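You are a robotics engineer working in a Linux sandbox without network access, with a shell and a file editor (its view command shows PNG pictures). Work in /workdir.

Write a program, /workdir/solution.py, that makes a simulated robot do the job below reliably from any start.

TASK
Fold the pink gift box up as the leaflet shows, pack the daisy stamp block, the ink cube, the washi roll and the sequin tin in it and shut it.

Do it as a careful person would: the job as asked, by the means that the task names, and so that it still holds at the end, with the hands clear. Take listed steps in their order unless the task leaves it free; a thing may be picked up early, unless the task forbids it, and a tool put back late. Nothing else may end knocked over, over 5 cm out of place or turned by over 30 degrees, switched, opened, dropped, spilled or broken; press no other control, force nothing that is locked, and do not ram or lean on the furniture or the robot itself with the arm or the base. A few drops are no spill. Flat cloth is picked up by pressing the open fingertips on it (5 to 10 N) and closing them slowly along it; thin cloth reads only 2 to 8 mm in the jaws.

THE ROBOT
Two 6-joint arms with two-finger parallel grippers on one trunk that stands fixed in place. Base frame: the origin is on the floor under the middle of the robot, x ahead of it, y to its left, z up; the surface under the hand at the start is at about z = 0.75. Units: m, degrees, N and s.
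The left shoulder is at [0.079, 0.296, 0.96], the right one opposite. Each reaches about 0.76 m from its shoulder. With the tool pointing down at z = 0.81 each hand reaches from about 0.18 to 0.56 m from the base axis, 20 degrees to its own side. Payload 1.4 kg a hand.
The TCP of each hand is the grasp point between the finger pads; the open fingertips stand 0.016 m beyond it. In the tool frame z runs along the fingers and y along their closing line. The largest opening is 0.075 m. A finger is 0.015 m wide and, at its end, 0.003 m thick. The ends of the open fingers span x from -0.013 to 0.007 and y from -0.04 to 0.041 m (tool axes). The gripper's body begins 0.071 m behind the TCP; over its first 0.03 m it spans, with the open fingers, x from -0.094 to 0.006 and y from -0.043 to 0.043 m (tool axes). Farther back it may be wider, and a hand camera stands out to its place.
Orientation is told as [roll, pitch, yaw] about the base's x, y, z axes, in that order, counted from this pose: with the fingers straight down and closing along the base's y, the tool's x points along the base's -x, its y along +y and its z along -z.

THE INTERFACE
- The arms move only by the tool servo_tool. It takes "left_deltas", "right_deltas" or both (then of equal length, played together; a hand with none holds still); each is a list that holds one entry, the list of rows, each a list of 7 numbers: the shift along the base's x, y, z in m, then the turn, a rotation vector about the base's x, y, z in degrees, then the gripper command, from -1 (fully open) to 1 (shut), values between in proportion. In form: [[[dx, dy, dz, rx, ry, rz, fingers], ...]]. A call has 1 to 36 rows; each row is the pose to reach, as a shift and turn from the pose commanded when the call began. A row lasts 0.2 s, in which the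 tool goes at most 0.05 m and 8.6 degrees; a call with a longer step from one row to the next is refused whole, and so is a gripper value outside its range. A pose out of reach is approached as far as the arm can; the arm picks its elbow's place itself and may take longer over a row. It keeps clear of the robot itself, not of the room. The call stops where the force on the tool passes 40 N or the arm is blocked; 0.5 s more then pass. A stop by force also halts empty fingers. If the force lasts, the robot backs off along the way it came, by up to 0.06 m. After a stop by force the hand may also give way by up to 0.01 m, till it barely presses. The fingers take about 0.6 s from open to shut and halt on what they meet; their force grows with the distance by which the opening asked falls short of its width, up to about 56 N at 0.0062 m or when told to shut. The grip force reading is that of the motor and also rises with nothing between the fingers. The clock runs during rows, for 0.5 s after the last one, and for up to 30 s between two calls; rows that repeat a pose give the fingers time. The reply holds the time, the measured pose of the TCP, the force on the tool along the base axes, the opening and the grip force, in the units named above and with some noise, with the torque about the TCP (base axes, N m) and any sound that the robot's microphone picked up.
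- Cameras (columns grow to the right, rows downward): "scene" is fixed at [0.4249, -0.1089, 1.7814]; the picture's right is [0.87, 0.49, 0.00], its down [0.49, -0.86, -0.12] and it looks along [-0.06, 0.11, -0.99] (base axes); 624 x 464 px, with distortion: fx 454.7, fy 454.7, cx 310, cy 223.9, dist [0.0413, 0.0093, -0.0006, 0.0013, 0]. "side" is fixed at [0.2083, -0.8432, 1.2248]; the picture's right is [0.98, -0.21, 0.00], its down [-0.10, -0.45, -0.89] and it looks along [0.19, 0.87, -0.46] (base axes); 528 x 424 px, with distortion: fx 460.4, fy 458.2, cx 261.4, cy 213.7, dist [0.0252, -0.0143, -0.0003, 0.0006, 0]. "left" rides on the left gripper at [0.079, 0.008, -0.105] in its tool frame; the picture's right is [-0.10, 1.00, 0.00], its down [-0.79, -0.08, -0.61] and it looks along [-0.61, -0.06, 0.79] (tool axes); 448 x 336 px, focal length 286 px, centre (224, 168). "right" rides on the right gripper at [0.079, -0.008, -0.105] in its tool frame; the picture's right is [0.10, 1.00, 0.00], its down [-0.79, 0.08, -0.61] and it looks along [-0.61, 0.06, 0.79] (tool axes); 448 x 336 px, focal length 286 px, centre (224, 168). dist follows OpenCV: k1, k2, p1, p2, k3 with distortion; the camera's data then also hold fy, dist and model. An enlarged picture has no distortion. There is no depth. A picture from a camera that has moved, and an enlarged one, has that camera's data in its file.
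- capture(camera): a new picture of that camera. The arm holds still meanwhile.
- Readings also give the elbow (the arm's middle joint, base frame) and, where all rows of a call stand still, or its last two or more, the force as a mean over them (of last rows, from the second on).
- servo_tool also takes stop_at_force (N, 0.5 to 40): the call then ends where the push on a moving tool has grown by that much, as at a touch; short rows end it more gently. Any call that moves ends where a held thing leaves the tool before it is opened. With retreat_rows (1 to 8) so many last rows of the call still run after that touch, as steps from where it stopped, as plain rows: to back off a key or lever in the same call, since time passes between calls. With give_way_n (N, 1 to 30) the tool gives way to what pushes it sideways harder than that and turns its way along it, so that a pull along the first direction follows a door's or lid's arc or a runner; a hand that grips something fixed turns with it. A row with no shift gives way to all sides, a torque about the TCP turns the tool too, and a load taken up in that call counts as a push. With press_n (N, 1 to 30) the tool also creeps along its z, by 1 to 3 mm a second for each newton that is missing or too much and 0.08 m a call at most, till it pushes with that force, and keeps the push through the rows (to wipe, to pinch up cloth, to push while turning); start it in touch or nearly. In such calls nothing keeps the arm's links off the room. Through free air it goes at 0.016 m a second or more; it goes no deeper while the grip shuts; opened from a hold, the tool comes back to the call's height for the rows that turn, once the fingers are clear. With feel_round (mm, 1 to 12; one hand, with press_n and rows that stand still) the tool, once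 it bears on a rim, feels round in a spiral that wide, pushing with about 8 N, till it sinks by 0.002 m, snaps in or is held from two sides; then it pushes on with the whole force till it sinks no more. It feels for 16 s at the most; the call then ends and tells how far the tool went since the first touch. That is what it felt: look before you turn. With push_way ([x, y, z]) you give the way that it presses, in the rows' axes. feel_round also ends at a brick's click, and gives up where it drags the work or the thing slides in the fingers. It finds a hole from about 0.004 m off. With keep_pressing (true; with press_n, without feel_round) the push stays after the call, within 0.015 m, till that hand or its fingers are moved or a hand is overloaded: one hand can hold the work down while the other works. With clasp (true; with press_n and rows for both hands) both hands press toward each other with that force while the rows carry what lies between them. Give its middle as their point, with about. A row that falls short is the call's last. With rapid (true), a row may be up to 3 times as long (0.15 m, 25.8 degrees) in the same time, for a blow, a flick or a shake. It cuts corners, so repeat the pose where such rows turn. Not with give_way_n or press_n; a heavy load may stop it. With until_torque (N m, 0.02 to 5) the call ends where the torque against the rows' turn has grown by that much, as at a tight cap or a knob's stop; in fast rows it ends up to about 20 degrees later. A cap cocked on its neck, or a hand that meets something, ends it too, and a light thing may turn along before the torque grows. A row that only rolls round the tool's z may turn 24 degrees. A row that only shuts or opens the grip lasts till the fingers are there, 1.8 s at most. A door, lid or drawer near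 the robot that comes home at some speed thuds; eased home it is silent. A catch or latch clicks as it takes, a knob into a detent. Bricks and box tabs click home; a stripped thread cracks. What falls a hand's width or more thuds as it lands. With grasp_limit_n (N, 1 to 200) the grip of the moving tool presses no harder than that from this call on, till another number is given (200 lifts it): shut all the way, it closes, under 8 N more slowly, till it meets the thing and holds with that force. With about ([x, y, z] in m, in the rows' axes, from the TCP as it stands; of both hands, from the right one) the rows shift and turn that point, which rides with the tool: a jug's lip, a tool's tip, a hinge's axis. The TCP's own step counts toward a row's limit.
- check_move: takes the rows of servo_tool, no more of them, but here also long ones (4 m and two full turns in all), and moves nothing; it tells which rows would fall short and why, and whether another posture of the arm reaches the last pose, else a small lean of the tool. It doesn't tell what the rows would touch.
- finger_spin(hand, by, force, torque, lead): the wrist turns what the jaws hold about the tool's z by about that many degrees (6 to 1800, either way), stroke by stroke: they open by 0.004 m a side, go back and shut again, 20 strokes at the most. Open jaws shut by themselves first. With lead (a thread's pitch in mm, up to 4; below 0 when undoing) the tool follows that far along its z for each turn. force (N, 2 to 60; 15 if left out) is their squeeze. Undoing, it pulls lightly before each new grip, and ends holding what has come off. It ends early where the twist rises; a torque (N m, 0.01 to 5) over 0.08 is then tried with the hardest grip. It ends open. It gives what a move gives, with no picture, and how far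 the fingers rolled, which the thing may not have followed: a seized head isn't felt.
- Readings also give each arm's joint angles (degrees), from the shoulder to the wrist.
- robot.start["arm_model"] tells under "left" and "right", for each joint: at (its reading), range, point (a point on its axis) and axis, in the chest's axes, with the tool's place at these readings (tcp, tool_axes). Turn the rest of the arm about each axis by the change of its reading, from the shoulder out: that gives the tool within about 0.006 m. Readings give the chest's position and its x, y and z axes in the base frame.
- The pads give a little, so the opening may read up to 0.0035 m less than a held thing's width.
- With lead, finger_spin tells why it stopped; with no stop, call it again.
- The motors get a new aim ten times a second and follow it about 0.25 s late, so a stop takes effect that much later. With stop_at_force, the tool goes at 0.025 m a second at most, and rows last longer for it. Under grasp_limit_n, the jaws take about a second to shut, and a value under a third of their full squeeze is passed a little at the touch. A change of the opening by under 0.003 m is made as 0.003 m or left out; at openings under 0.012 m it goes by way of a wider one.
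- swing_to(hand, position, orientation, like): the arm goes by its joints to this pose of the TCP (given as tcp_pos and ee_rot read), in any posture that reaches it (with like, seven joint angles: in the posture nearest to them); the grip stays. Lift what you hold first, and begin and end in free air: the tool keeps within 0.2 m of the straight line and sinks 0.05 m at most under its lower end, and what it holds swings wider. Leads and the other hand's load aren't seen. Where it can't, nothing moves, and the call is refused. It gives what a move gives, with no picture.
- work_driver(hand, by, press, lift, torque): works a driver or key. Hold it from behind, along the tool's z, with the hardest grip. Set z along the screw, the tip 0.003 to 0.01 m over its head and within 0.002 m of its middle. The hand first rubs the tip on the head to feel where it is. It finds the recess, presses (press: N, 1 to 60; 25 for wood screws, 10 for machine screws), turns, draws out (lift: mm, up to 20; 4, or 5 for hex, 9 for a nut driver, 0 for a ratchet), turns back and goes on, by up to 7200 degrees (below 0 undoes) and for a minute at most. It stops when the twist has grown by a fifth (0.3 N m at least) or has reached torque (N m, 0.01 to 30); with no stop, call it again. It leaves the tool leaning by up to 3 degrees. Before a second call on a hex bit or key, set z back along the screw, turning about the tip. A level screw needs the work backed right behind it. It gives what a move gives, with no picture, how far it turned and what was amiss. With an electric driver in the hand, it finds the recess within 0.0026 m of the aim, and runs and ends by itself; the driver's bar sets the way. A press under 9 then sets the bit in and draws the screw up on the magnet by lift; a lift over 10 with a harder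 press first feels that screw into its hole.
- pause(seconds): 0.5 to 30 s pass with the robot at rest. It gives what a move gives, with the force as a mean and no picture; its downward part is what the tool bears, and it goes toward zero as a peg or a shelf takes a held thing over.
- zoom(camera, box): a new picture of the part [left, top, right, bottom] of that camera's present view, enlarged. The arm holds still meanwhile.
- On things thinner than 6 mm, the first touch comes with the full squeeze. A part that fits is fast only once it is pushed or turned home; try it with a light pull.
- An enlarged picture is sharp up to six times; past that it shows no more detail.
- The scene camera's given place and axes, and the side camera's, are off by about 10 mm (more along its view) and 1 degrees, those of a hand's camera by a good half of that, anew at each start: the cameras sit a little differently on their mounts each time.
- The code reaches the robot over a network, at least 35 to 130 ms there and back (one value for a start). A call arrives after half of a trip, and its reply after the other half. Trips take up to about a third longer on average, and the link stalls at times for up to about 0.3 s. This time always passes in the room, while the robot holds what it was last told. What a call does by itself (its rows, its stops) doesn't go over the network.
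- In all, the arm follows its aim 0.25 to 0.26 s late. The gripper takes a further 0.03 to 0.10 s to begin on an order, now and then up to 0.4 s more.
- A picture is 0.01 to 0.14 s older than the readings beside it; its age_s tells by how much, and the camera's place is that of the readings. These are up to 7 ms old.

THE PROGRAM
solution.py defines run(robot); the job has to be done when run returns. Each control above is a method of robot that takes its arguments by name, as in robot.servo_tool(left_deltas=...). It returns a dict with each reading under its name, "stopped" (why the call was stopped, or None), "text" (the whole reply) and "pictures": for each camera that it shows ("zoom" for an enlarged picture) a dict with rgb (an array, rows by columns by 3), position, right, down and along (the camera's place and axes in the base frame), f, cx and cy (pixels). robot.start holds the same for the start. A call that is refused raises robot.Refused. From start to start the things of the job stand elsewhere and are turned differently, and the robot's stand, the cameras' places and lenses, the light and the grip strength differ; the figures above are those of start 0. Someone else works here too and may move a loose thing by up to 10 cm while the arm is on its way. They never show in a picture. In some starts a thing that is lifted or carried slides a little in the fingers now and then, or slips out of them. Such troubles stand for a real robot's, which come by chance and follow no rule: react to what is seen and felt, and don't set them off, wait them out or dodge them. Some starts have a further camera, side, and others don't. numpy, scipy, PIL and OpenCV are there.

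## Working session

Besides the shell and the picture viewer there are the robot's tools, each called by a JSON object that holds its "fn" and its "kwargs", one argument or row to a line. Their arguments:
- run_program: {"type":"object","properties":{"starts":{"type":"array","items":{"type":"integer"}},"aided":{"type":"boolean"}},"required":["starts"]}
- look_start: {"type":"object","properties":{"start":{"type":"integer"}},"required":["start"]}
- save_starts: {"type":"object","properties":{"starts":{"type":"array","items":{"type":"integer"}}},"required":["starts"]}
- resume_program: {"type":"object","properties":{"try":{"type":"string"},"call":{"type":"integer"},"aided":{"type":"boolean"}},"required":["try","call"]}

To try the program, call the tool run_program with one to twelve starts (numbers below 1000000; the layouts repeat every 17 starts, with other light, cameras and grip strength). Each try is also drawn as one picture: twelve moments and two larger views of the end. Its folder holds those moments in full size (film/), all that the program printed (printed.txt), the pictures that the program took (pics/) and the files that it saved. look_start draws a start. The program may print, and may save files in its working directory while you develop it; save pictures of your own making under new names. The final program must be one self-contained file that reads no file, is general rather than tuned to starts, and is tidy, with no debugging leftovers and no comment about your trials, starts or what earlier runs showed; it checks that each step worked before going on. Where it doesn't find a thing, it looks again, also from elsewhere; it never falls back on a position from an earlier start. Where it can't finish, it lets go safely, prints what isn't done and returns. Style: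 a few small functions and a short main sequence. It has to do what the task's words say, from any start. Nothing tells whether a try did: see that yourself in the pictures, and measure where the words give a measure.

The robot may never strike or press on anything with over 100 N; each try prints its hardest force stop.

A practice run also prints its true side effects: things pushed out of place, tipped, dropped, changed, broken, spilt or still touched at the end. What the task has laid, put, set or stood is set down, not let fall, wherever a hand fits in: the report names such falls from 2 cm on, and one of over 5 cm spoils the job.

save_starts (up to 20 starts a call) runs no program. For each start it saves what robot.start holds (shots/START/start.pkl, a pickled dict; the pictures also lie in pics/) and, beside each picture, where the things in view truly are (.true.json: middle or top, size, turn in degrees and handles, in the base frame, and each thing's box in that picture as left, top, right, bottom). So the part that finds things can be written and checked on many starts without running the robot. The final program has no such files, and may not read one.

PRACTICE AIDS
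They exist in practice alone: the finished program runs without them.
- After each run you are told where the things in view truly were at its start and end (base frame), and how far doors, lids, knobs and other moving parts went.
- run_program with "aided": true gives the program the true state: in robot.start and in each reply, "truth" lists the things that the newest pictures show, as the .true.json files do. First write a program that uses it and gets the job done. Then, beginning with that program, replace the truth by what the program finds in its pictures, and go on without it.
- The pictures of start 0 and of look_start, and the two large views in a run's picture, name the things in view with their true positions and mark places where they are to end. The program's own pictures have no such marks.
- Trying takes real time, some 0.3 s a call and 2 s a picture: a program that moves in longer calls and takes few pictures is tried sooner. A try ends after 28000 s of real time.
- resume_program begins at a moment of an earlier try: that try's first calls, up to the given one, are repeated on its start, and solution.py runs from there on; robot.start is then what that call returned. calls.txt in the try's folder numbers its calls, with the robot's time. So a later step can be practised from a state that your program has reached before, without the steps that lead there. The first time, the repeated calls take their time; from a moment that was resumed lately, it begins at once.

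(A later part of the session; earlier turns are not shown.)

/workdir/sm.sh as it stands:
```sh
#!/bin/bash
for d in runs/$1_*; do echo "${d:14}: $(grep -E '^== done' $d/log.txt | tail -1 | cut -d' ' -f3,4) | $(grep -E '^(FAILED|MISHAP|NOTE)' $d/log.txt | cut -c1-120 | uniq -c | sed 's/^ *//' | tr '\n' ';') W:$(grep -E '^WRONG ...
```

{"fn": "run_program", "kwargs": {
  "starts": [180,173,167,130,182,185],
  "aided": true
}}

```text
start 180: the program ran to its end; ended at 1545 s after 738 calls; force stops 1, the hardest at 40 N; side effects: none; picture: runs/140_start180/film.png
truly, at the start (base frame, m): pink gift box middle [0.477, -0.131, 0.751], turned 176.0 degrees; daisy stamp block middle [0.346, 0.181, 0.768], turned 109.0 degrees; pink gift box inside top [0.477, -0.133, 0.753], turned 176.0 degrees; ink cube middle [0.326, 0.258, 0.768], turned 99.0 degrees; washi roll middle [0.433, 0.203, 0.768], turned -75.0 degrees; sequin tin middle [0.413, 0.281, 0.767], turned 115.0 degrees; pink gift box right side middle [0.357, -0.123, 0.751], turned to 0.0 degrees (shut 90.0, open 0.0); order board middle [0.38, 0.231, 0.754], turned 105.0 degrees; pink gift box right front ear middle [0.365, -0.011, 0.751], turned to -0.0 degrees (shut 90.0, open 0.0); pink gift box right back ear middle [0.349, -0.233, 0.751], turned to 0.0 degrees (shut 90.0, open 0.0); pink gift box front wall middle [0.485, -0.021, 0.751], turned to -0.0 degrees (shut 90.0, open 0.0); pink gift box wall top middle [0.487, 0.007, 0.751], turned to -0.0 degrees (shut 90.0, open 0.0); pink gift box inner wall middle [0.489, 0.034, 0.751], turned to 0.0 degrees (shut 90.0, open 0.0); pink gift box back wall middle [0.469, -0.242, 0.751], turned to -0.0 degrees (shut 90.0,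 open 0.0); pink gift box right lid wing middle [0.351, -0.342, 0.751], turned to 0.0 degrees (shut 90.0, open 0.0); pink gift box left side middle [0.597, -0.14, 0.751], turned to 0.0 degrees (shut 90.0, open 0.0)
truly, at the end (base frame, m): pink gift box middle [0.37, -0.209, 0.752], turned 169.0 degrees; daisy stamp block middle [0.346, 0.181, 0.768], turned 109.0 degrees; pink gift box inside top [0.37, -0.21, 0.753], turned 169.0 degrees; ink cube middle [0.326, 0.258, 0.768], turned 99.0 degrees; washi roll middle [0.433, 0.203, 0.768], turned -75.0 degrees; sequin tin middle [0.413, 0.281, 0.767], turned 115.0 degrees; pink gift box lid flap middle [0.31, -0.52, 0.752], turned to 0.0 degrees (shut 90.0, open 0.0); pink gift box right lid wing middle [0.22, -0.403, 0.752], turned to 0.0 degrees (shut 90.0, open 0.0); pink gift box lid middle [0.329, -0.421, 0.751], turned to 0.0 degrees (shut 90.0, open 0.0); pink gift box left lid wing middle [0.437, -0.445, 0.752], turned to 0.0 degrees (shut 90.0, open 0.0); pink gift box right back ear middle [0.285, -0.277, 0.777], turned to 90.6 degrees (shut 90.0, open 0.0); pink gift box back wall middle [0.349, -0.318, 0.751], turned to -0.0 degrees (shut 90.0, open 0.0); pink gift box left back ear middle [0.424, -0.305, 0.777], turned to 86.7 degrees (shut 90.0, open 0.0); order board middle [0.38, 0.231, 0.754], turned 105.0 degrees; pink gift box right side middle [0.274, -0.19, 0.776], turned to 86.8 degrees (shut 90.0, open 0.0); pink gift box left side middle [0.466, -0.227, 0.776], turned to 86.5 degrees (shut 90.0, open 0.0)
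truly, parts that move: pink gift box right side turns from 90 (shut) to 0 (open) degrees: 0 at the start, 0 to 144.6 on the way, 86.8 at the end; pink gift box right front ear turns from 90 (shut) to 0 (open) degrees: -0 at the start, -24 to 145.3 on the way, 86.5 at the end; pink gift box right back ear turns from 90 (shut) to 0 (open) degrees: 0 at the start, -23.9 to 153.1 on the way, 90.6 at the end; pink gift box front wall turns from 90 (shut) to 0 (open) degrees: -0 at the start, -0.1 to 90.8 on the way, 52.1 at the end; pink gift box wall top turns from 90 (shut) to 0 (open) degrees: -0 at the start, -0 to 98.4 on the way, 28.4 at the end; pink gift box inner wall turns from 90 (shut) to 0 (open) degrees: 0 at the start, -1.1 to 133 on the way, 79.5 at the end; pink gift box back wall turns from 90 (shut) to 0 (open) degrees: -0 at the start, -0.6 to 1.8 on the way, -0 at the end; pink gift box right lid wing turns from 90 (shut) to 0 (open) degrees: 0 at the start, 0 to 0 on the way, 0 at the end

start 173: the program ran to its end; ended at 1006 s after 451 calls; force stops 0; side effects: none; picture: runs/140_start173/film.png
truly, at the start (base frame, m): pink gift box middle [0.552, -0.21, 0.751], turned 159.0 degrees; daisy stamp block middle [0.492, 0.154, 0.768], turned -45.0 degrees; pink gift box inside top [0.551, -0.212, 0.753], turned 159.0 degrees; ink cube middle [0.544, 0.093, 0.768], turned -55.0 degrees; washi roll middle [0.424, 0.095, 0.768], turned 131.0 degrees; sequin tin middle [0.476, 0.034, 0.767], turned -39.0 degrees; pink gift box right side middle [0.439, -0.167, 0.751], turned to 0.0 degrees (shut 90.0, open 0.0); pink gift box right back ear middle [0.4, -0.27, 0.751], turned to 0.0 degrees (shut 90.0, open 0.0); pink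 gift box right front ear middle [0.479, -0.062, 0.751], turned to -0.0 degrees (shut 90.0, open 0.0); pink gift box right lid wing middle [0.37, -0.375, 0.751], turned to 0.0 degrees (shut 90.0, open 0.0); pink gift box back wall middle [0.512, -0.313, 0.751], turned to -0.0 degrees (shut 90.0, open 0.0); pink gift box front wall middle [0.591, -0.106, 0.751], turned to -0.0 degrees (shut 90.0, open 0.0); order board middle [0.484, 0.094, 0.754], turned -49.0 degrees; pink gift box wall top middle [0.601, -0.081, 0.751], turned to -0.0 degrees (shut 90.0, open 0.0); pink gift box lid middle [0.475, -0.412, 0.751], turned to 0.0 degrees (shut 90.0, open 0.0); pink gift box inner wall middle [0.611, -0.056, 0.751], turned to 0.0 degrees (shut 90.0, open 0.0)
truly, at the end (base frame, m): pink gift box middle [0.397, -0.224, 0.751], turned 170.0 degrees; daisy stamp block middle [0.492, 0.154, 0.768], turned -45.0 degrees; pink gift box inside top [0.396, -0.226, 0.753], turned 170.0 degrees; ink cube middle [0.544, 0.093, 0.768], turned -55.0 degrees; washi roll middle [0.424, 0.095, 0.768], turned 131.0 degrees; sequin tin middle [0.476, 0.034, 0.767], turned -39.0 degrees; pink gift box lid flap middle [0.343, -0.537, 0.751], turned to 0.0 degrees (shut 90.0, open 0.0); pink gift box right lid wing middle [0.251, -0.422, 0.752], turned to -0.0 degrees (shut 90.0, open 0.0); pink gift box lid middle [0.36, -0.438, 0.752], turned to -0.0 degrees (shut 90.0, open 0.0); pink gift box right back ear middle [0.314, -0.295, 0.776], turned to 89.6 degrees (shut 90.0, open 0.0); pink gift box back wall middle [0.378, -0.334, 0.752], turned to 0.0 degrees (shut 90.0, open 0.0); pink gift box left lid wing middle [0.469, -0.459, 0.752], turned to 0.0 degrees (shut 90.0, open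 0.0); pink gift box left back ear middle [0.451, -0.321, 0.776], turned to 85.1 degrees (shut 90.0, open 0.0); pink gift box right side middle [0.301, -0.208, 0.776], turned to 88.8 degrees (shut 90.0, open 0.0); pink gift box left side middle [0.492, -0.241, 0.776], turned to 88.8 degrees (shut 90.0, open 0.0)
truly, parts that move: pink gift box right side turns from 90 (shut) to 0 (open) degrees: 0 at the start, 0 to 143.9 on the way, 88.8 at the end; pink gift box right back ear turns from 90 (shut) to 0 (open) degrees: 0 at the start, -21.9 to 151.4 on the way, 89.6 at the end; pink gift box right front ear turns from 90 (shut) to 0 (open) degrees: -0 at the start, -22 to 151.8 on the way, 89.6 at the end; pink gift box right lid wing turns from 90 (shut) to 0 (open) degrees: 0 at the start, 0 to 0 on the way, -0 at the end; pink gift box back wall turns from 90 (shut) to 0 (open) degrees: -0 at the start, -0.4 to 0.1 on the way, 0 at the end; pink gift box front wall turns from 90 (shut) to 0 (open) degrees: -0 at the start, -0.1 to 91.5 on the way, 89.5 at the end; pink gift box wall top turns from 90 (shut) to 0 (open) degrees: -0 at the start, -0 to 81.5 on the way, 78.7 at the end; pink gift box lid turns from 90 (shut) to 0 (open) degrees: 0 at the start, -0.1 to 0.2 on the way, -0 at the end

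start 167: the program ran to its end; ended at 1481 s after 696 calls; force stops 1, the hardest at 40 N; side effects: none; picture: runs/140_start167/film.png
truly, at the start (base frame, m): pink gift box middle [0.51, -0.159, 0.751], turned 166.0 degrees; daisy stamp block middle [0.635, 0.145, 0.768], turned -128.0 degrees; pink gift box inside top [0.509, -0.16, 0.753], turned 166.0 degrees; ink cube middle [0.581, 0.085, 0.768], turned -138.0 degrees; washi roll middle [0.568, 0.205, 0.768], turned 48.0 degrees; sequin tin middle [0.514, 0.145, 0.767], turned -122.0 degrees; pink gift box right side middle [0.393, -0.129, 0.751], turned to 0.0 degrees (shut 90.0, open 0.0); pink gift box right front ear middle [0.421, -0.02, 0.751], turned to -0.0 degrees (shut 90.0, open 0.0); pink gift box right back ear middle [0.366, -0.236, 0.751], turned to 0.0 degrees (shut 90.0, open 0.0); pink gift box front wall middle [0.537, -0.051, 0.751], turned to -0.0 degrees (shut 90.0, open 0.0); pink gift box right lid wing middle [0.349, -0.344, 0.751], turned to 0.0 degrees (shut 90.0, open 0.0); pink gift box wall top middle [0.544, -0.025, 0.751], turned to -0.0 degrees (shut 90.0, open 0.0); pink gift box back wall middle [0.483, -0.266, 0.751], turned to -0.0 degrees (shut 90.0, open 0.0); pink gift box inner wall middle [0.55, 0.001, 0.751], turned to 0.0 degrees (shut 90.0, open 0.0); pink gift box lid middle [0.457, -0.368, 0.751], turned to 0.0 degrees (shut 90.0, open 0.0)
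truly, at the end (base frame, m): pink gift box middle [0.378, -0.221, 0.752], turned 168.0 degrees; daisy stamp block middle [0.635, 0.145, 0.768], turned -128.0 degrees; pink gift box inside top [0.378, -0.223, 0.753], turned 168.0 degrees; ink cube middle [0.581, 0.085, 0.768], turned -138.0 degrees; washi roll middle [0.568, 0.205, 0.768], turned 48.0 degrees; sequin tin middle [0.514, 0.145, 0.767], turned -122.0 degrees; pink gift box lid flap middle [0.312, -0.532, 0.751], turned to 0.0 degrees (shut 90.0, open 0.0); pink gift box right lid wing middle [0.224, -0.413, 0.752], turned to 0.0 degrees (shut 90.0, open 0.0); pink gift box lid middle [0.333, -0.433, 0.752], turned to -0.0 degrees (shut 90.0, open 0.0); pink gift box left lid wing middle [0.441, -0.459, 0.752], turned to 0.0 degrees (shut 90.0, open 0.0); pink gift box right back ear middle [0.291, -0.287, 0.777], turned to 90.9 degrees (shut 90.0, open 0.0); pink gift box back wall middle [0.355, -0.33, 0.752], turned to 0.0 degrees (shut 90.0, open 0.0); pink gift box left back ear middle [0.431, -0.319, 0.778], turned to 86.5 degrees (shut 90.0, open 0.0); pink gift box right side middle [0.282, -0.201, 0.776], turned to 86.0 degrees (shut 90.0, open 0.0); pink gift box left side middle [0.475, -0.242, 0.776], turned to 84.1 degrees (shut 90.0, open 0.0)
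truly, parts that move: pink gift box right side turns from 90 (shut) to 0 (open) degrees: 0 at the start, 0 to 143.5 on the way, 86 at the end; pink gift box right front ear turns from 90 (shut) to 0 (open) degrees: -0 at the start, -20.9 to 146.8 on the way, 87.3 at the end; pink gift box right back ear turns from 90 (shut) to 0 (open) degrees: 0 at the start, -20.9 to 153 on the way, 90.9 at the end; pink gift box front wall turns from 90 (shut) to 0 (open) degrees: -0 at the start, -0.1 to 90.9 on the way, 52.2 at the end; pink gift box right lid wing turns from 90 (shut) to 0 (open) degrees: 0 at the start, 0 to 0 on the way, 0 at the end; pink gift box wall top turns from 90 (shut) to 0 (open) degrees: -0 at the start, -0 to 98.3 on the way, 29.5 at the end; pink gift box back wall turns from 90 (shut) to 0 (open) degrees: -0 at the start, -0.4 to 2.1 on the way, 0 at the end; pink gift box inner wall turns from 90 (shut) to 0 (open) degrees: 0 at the start, 0 to 127.6 on the way, 76 at the end

start 130: the program ran to its end; ended at 1601 s after 755 calls; force stops 0; side effects: none; picture: runs/140_start130/film.png
truly, at the start (base frame, m): pink gift box middle [0.488, -0.3, 0.751], turned 168.0 degrees; daisy stamp block middle [0.515, 0.005, 0.768], turned 150.0 degrees; pink gift box inside top [0.488, -0.302, 0.753], turned 168.0 degrees; ink cube middle [0.449, 0.05, 0.768], turned 140.0 degrees; washi roll middle [0.565, 0.08, 0.768], turned -34.0 degrees; sequin tin middle [0.499, 0.125, 0.767], turned 156.0 degrees; pink gift box right side middle [0.37, -0.276, 0.751], turned to 0.0 degrees (shut 90.0, open 0.0); pink gift box right back ear middle [0.348, -0.384, 0.751], turned to 0.0 degrees (shut 90.0, open 0.0); pink gift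 box right front ear middle [0.392, -0.165, 0.751], turned to -0.0 degrees (shut 90.0, open 0.0); pink gift box back wall middle [0.466, -0.408, 0.751], turned to -0.0 degrees (shut 90.0, open 0.0); pink gift box front wall middle [0.51, -0.191, 0.751], turned to -0.0 degrees (shut 90.0, open 0.0); pink gift box wall top middle [0.516, -0.165, 0.751], turned to -0.0 degrees (shut 90.0, open 0.0); pink gift box inner wall middle [0.521, -0.138, 0.751], turned to 0.0 degrees (shut 90.0, open 0.0); pink gift box right lid wing middle [0.335, -0.493, 0.751], turned to 0.0 degrees (shut 90.0, open 0.0); pink gift box lid middle [0.444, -0.512, 0.751], turned to 0.0 degrees (shut 90.0, open 0.0); pink gift box left side middle [0.606, -0.324, 0.751], turned to 0.0 degrees (shut 90.0, open 0.0)
truly, at the end (base frame, m): pink gift box middle [0.394, -0.229, 0.752], turned 167.0 degrees; daisy stamp block middle [0.477, 0.018, 0.768], turned 133.0 degrees; pink gift box inside top [0.393, -0.231, 0.753], turned 167.0 degrees; ink cube middle [0.447, 0.05, 0.768], turned 140.0 degrees; washi roll middle [0.564, 0.08, 0.768], turned -34.0 degrees; sequin tin middle [0.498, 0.125, 0.767], turned 156.0 degrees; pink gift box lid flap middle [0.324, -0.539, 0.751], turned to 0.0 degrees (shut 90.0, open 0.0); pink gift box right lid wing middle [0.237, -0.419, 0.751], turned to -0.0 degrees (shut 90.0, open 0.0); pink gift box lid middle [0.346, -0.44, 0.752], turned to -0.0 degrees (shut 90.0, open 0.0); pink gift box right back ear middle [0.306, -0.295, 0.777], turned to 88.9 degrees (shut 90.0, open 0.0); pink gift box left lid wing middle [0.453, -0.468, 0.752], turned to 0.0 degrees (shut 90.0, open 0.0); pink gift box back wall middle [0.369, -0.337, 0.752], turned to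 0.0 degrees (shut 90.0, open 0.0); pink gift box left back ear middle [0.444, -0.328, 0.777], turned to 85.4 degrees (shut 90.0, open 0.0); pink gift box right side middle [0.298, -0.207, 0.776], turned to 86.7 degrees (shut 90.0, open 0.0); pink gift box left side middle [0.489, -0.251, 0.776], turned to 86.7 degrees (shut 90.0, open 0.0); pink gift box right front ear middle [0.345, -0.132, 0.777], turned to 88.6 degrees (shut 90.0, open 0.0)
truly, parts that move: pink gift box right side turns from 90 (shut) to 0 (open) degrees: 0 at the start, 0 to 144.6 on the way, 86.7 at the end; pink gift box right back ear turns from 90 (shut) to 0 (open) degrees: 0 at the start, -23.9 to 150 on the way, 88.9 at the end; pink gift box right front ear turns from 90 (shut) to 0 (open) degrees: -0 at the start, -23.9 to 151.3 on the way, 88.6 at the end; pink gift box back wall turns from 90 (shut) to 0 (open) degrees: -0 at the start, -0.4 to 3.4 on the way, 0 at the end; pink gift box front wall turns from 90 (shut) to 0 (open) degrees: -0 at the start, -0.1 to 90.8 on the way, 52.2 at the end; pink gift box wall top turns from 90 (shut) to 0 (open) degrees: -0 at the start, -0 to 98.4 on the way, 28.8 at the end; pink gift box inner wall turns from 90 (shut) to 0 (open) degrees: 0 at the start, 0 to 129.3 on the way, 77.5 at the end; pink gift box right lid wing turns from 90 (shut) to 0 (open) degrees: 0 at the start, 0 to 0 on the way, -0 at the end

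start 182: the program ran to its end; ended at 863 s after 366 calls; force stops 0; side effects: none; picture: runs/140_start182/film.png
truly, at the start (base frame, m): pink gift box middle [0.429, -0.187, 0.751], turned -170.0 degrees; daisy stamp block middle [0.428, 0.106, 0.768], turned 84.0 degrees; pink gift box inside top [0.429, -0.189, 0.753], turned -170.0 degrees; ink cube middle [0.442, 0.184, 0.768], turned 74.0 degrees; washi roll middle [0.517, 0.09, 0.768], turned -100.0 degrees; sequin tin middle [0.531, 0.169, 0.767], turned 90.0 degrees; pink gift box right front ear middle [0.291, -0.097, 0.751], turned to -0.0 degrees (shut 90.0, open 0.0); pink gift box right side middle [0.31, -0.208, 0.751], turned to 0.0 degrees (shut 90.0, open 0.0); pink gift box front wall middle [0.41, -0.078, 0.751], turned to -0.0 degrees (shut 90.0, open 0.0); pink gift box wall top middle [0.405, -0.051, 0.751], turned to -0.0 degrees (shut 90.0, open 0.0); pink gift box inner wall middle [0.401, -0.025, 0.751], turned to 0.0 degrees (shut 90.0, open 0.0); pink gift box right back ear middle [0.329, -0.316, 0.751], turned to 0.0 degrees (shut 90.0, open 0.0); pink gift box left front ear middle [0.528, -0.056, 0.751], turned to -0.0 degrees (shut 90.0, open 0.0); pink gift box back wall middle [0.448, -0.296, 0.751], turned to -0.0 degrees (shut 90.0, open 0.0); pink gift box left side middle [0.548, -0.166, 0.751], turned to 0.0 degrees (shut 90.0, open 0.0); order board middle [0.48, 0.137, 0.754], turned 80.0 degrees
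truly, at the end (base frame, m): pink gift box middle [0.376, -0.159, 0.751], turned 168.0 degrees; daisy stamp block middle [0.428, 0.106, 0.768], turned 84.0 degrees; pink gift box inside top [0.376, -0.161, 0.753], turned 168.0 degrees; ink cube middle [0.442, 0.184, 0.768], turned 74.0 degrees; washi roll middle [0.517, 0.09, 0.768], turned -100.0 degrees; sequin tin middle [0.531, 0.169, 0.767], turned 90.0 degrees; pink gift box lid flap middle [0.308, -0.469, 0.752], turned to 0.5 degrees (shut 90.0, open 0.0); pink gift box lid middle [0.329, -0.37, 0.752], turned to -0.0 degrees (shut 90.0, open 0.0); pink gift box right lid wing middle [0.221, -0.35, 0.752], turned to 0.0 degrees (shut 90.0, open 0.0); pink gift box left lid wing middle [0.437, -0.397, 0.752], turned to 1.2 degrees (shut 90.0, open 0.0); pink gift box back wall middle [0.352, -0.267, 0.752], turned to 0.0 degrees (shut 90.0, open 0.0); pink gift box right back ear middle [0.29, -0.226, 0.776], turned to 89.6 degrees (shut 90.0, open 0.0); pink gift box left back ear middle [0.426, -0.257, 0.776], turned to 86.5 degrees (shut 90.0, open 0.0); pink gift box right side middle [0.281, -0.138, 0.776], turned to 88.8 degrees (shut 90.0, open 0.0)
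truly, parts that move: pink gift box right front ear turns from 90 (shut) to 0 (open) degrees: -0 at the start, -22.6 to 152.2 on the way, 89.6 at the end; pink gift box right side turns from 90 (shut) to 0 (open) degrees: 0 at the start, 0 to 144.1 on the way, 88.8 at the end; pink gift box front wall turns from 90 (shut) to 0 (open) degrees: -0 at the start, -0.1 to 91.2 on the way, 89.4 at the end; pink gift box wall top turns from 90 (shut) to 0 (open) degrees: -0 at the start, -0 to 97.8 on the way, 82 at the end; pink gift box inner wall turns from 90 (shut) to 0 (open) degrees: 0 at the start, -1 to 107.6 on the way, 97 at the end; pink gift box right back ear turns from 90 (shut) to 0 (open) degrees: 0 at the start, -22.6 to 151.3 on the way, 89.6 at the end; pink gift box left front ear turns from 90 (shut) to 0 (open) degrees: -0 at the start, -10.2 to 149.6 on the way, 89.6 at the end; pink gift box back wall turns from 90 (shut) to 0 (open) degrees: -0 at the start, -0.2 to 17.5 on the way, 0 at the end

start 185: the program ran to its end; ended at 1202 s after 526 calls; force stops 0; side effects: none; picture: runs/140_start185/film.png
truly, at the start (base frame, m): pink gift box middle [0.419, -0.158, 0.751], turned 166.0 degrees; daisy stamp block middle [0.421, 0.173, 0.768], turned -105.0 degrees; pink gift box inside top [0.419, -0.16, 0.753], turned 166.0 degrees; ink cube middle [0.396, 0.097, 0.768], turned -115.0 degrees; washi roll middle [0.336, 0.201, 0.768], turned 71.0 degrees; sequin tin middle [0.311, 0.125, 0.767], turned -99.0 degrees; pink gift box right side middle [0.302, -0.129, 0.751], turned to 0.0 degrees (shut 90.0, open 0.0); pink gift box right front ear middle [0.33, -0.019, 0.751], turned to -0.0 degrees (shut 90.0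, open 0.0); pink gift box front wall middle [0.446, -0.05, 0.751], turned to -0.0 degrees (shut 90.0, open 0.0); pink gift box right back ear middle [0.276, -0.235, 0.751], turned to 0.0 degrees (shut 90.0, open 0.0); pink gift box wall top middle [0.453, -0.024, 0.751], turned to -0.0 degrees (shut 90.0, open 0.0); order board middle [0.366, 0.149, 0.754], turned -109.0 degrees; pink gift box inner wall middle [0.46, 0.002, 0.751], turned to 0.0 degrees (shut 90.0, open 0.0); pink gift box back wall middle [0.392, -0.265, 0.751], turned to -0.0 degrees (shut 90.0, open 0.0); pink gift box left side middle [0.536, -0.187, 0.751], turned to 0.0 degrees (shut 90.0, open 0.0); pink gift box left front ear middle [0.564, -0.078, 0.751], turned to -0.0 degrees (shut 90.0, open 0.0)
truly, at the end (base frame, m): pink gift box middle [0.377, -0.229, 0.752], turned 168.0 degrees; daisy stamp block middle [0.421, 0.173, 0.768], turned -105.0 degrees; pink gift box inside top [0.377, -0.231, 0.753], turned 168.0 degrees; ink cube middle [0.396, 0.097, 0.768], turned -115.0 degrees; washi roll middle [0.336, 0.201, 0.768], turned 71.0 degrees; sequin tin middle [0.311, 0.125, 0.767], turned -99.0 degrees; pink gift box lid flap middle [0.313, -0.54, 0.752], turned to 0.0 degrees (shut 90.0, open 0.0); pink gift box right lid wing middle [0.225, -0.422, 0.752], turned to 0.0 degrees (shut 90.0, open 0.0); pink gift box lid middle [0.334, -0.441, 0.751], turned to -0.0 degrees (shut 90.0, open 0.0); pink gift box left lid wing middle [0.441, -0.466, 0.752], turned to 0.0 degrees (shut 90.0, open 0.0); pink gift box right back ear middle [0.292, -0.297, 0.776], turned to 88.9 degrees (shut 90.0, open 0.0); pink gift box back wall middle [0.355, -0.337, 0.752], turned to 0.0 degrees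 (shut 90.0, open 0.0); pink gift box left back ear middle [0.429, -0.327, 0.776], turned to 85.8 degrees (shut 90.0, open 0.0); pink gift box right side middle [0.282, -0.209, 0.776], turned to 88.7 degrees (shut 90.0, open 0.0); pink gift box left side middle [0.472, -0.249, 0.776], turned to 88.7 degrees (shut 90.0, open 0.0)
truly, parts that move: pink gift box right side turns from 90 (shut) to 0 (open) degrees: 0 at the start, 0 to 143 on the way, 88.7 at the end; pink gift box right front ear turns from 90 (shut) to 0 (open) degrees: -0 at the start, -19.6 to 149.6 on the way, 89.6 at the end; pink gift box front wall turns from 90 (shut) to 0 (open) degrees: -0 at the start, -0.1 to 91.3 on the way, 89.5 at the end; pink gift box right back ear turns from 90 (shut) to 0 (open) degrees: 0 at the start, -19.6 to 150.6 on the way, 88.9 at the end; pink gift box wall top turns from 90 (shut) to 0 (open) degrees: -0 at the start, -0 to 97.9 on the way, 79.2 at the end; pink gift box inner wall turns from 90 (shut) to 0 (open) degrees: 0 at the start, -0.6 to 112.6 on the way, 99.8 at the end; pink gift box back wall turns from 90 (shut) to 0 (open) degrees: -0 at the start, -0.2 to 3.5 on the way, 0 at the end; pink gift box left side turns from 90 (shut) to 0 (open) degrees: 0 at the start, 0 to 141.5 on the way, 88.7 at the end
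```

```bash
cd /workdir && cp solution.py solution_dev_140.py && cp solution_final_v4.py solution.py && wc -l solution.py && ls && ./sm.sh 140 | head -80
```

```text
1575 solution.py
__pycache__
blk.pkl
ck.py
dg.py
dry17.py
dryall.py
ed.py
endm.py
ev.py
evA.txt
evC.txt
ev_A.pkl
ev_C.pkl
exp.py
exp_lid_ok.py
flat.py
fr.py
fw.py
kin.py
kin2.py
ld.py
lg.sh
lib0.py
lib1.py
lk.py
lk2.py
lookoff.py
mk.py
mont.py
mont2.py
off.py
pics
pk.py
pr.py
probe.py
reach.py
reg.py
reg_lid.pkl
replay.py
runs
sc.py
shots
sm.sh
smoke.py
sol_dev_keep.py
solution.py
solution_dev_140.py
solution_final_v1.py
solution_final_v2.py
solution_final_v3.py
solution_final_v4.py
src
src_final_v2
src_final_v3
src_final_v4
src_hook
src_v1
src_v10
src_v2
src_v3
src_v4
src_v5
src_v6
src_v7
src_v8
src_v9
st1.py
st2.py
start0
statics.py
t1.png
t1.py
t10.py
t11.py
t13.py
t2.py
t3.py
t4.py
t5.py
t6.out
t6.py
t7.py
t8.py
t9.py
v.sh
v1.png
var_A.py
var_C.py
vis0.py
130: 2 fold_ears | 1 MISHAP the front wall did not lock |  test ['click_tabs'];1 FAILED fold_front Stuck('the front wall did not lock') ; W:
167: 2 fold_ears | 1 MISHAP the front wall did not lock |  the left arm was held up ['click_tabs', 'go', 'play'];1 MISHAP the front wall did not lock |  test ['click_tabs'];1 FAILED fold_front Stuck('the front wall did not lock') ; W:top,
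173: 3 fold_front | 1 MISHAP the front wall did not lock |  test ['click_tabs']; W:
180: 2 fold_ears | 1 MISHAP the front wall did not lock |  test ['click_tabs'];1 MISHAP the front wall did not lock |  the left arm was held up ['click_tabs', 'go', 'play'];1 FAILED fold_front Stuck('the front wall did not lock') ; W:
182: 3 fold_front | 1 MISHAP the front wall did not lock |  test ['click_tabs']; W:near front ear,
185: 3 fold_front | 1 MISHAP the front wall did not lock |  test ['click_tabs'];1 MISHAP the front wall did not lock |  the left arm was held up ['click_tabs', 'go', 'play']; W:
```

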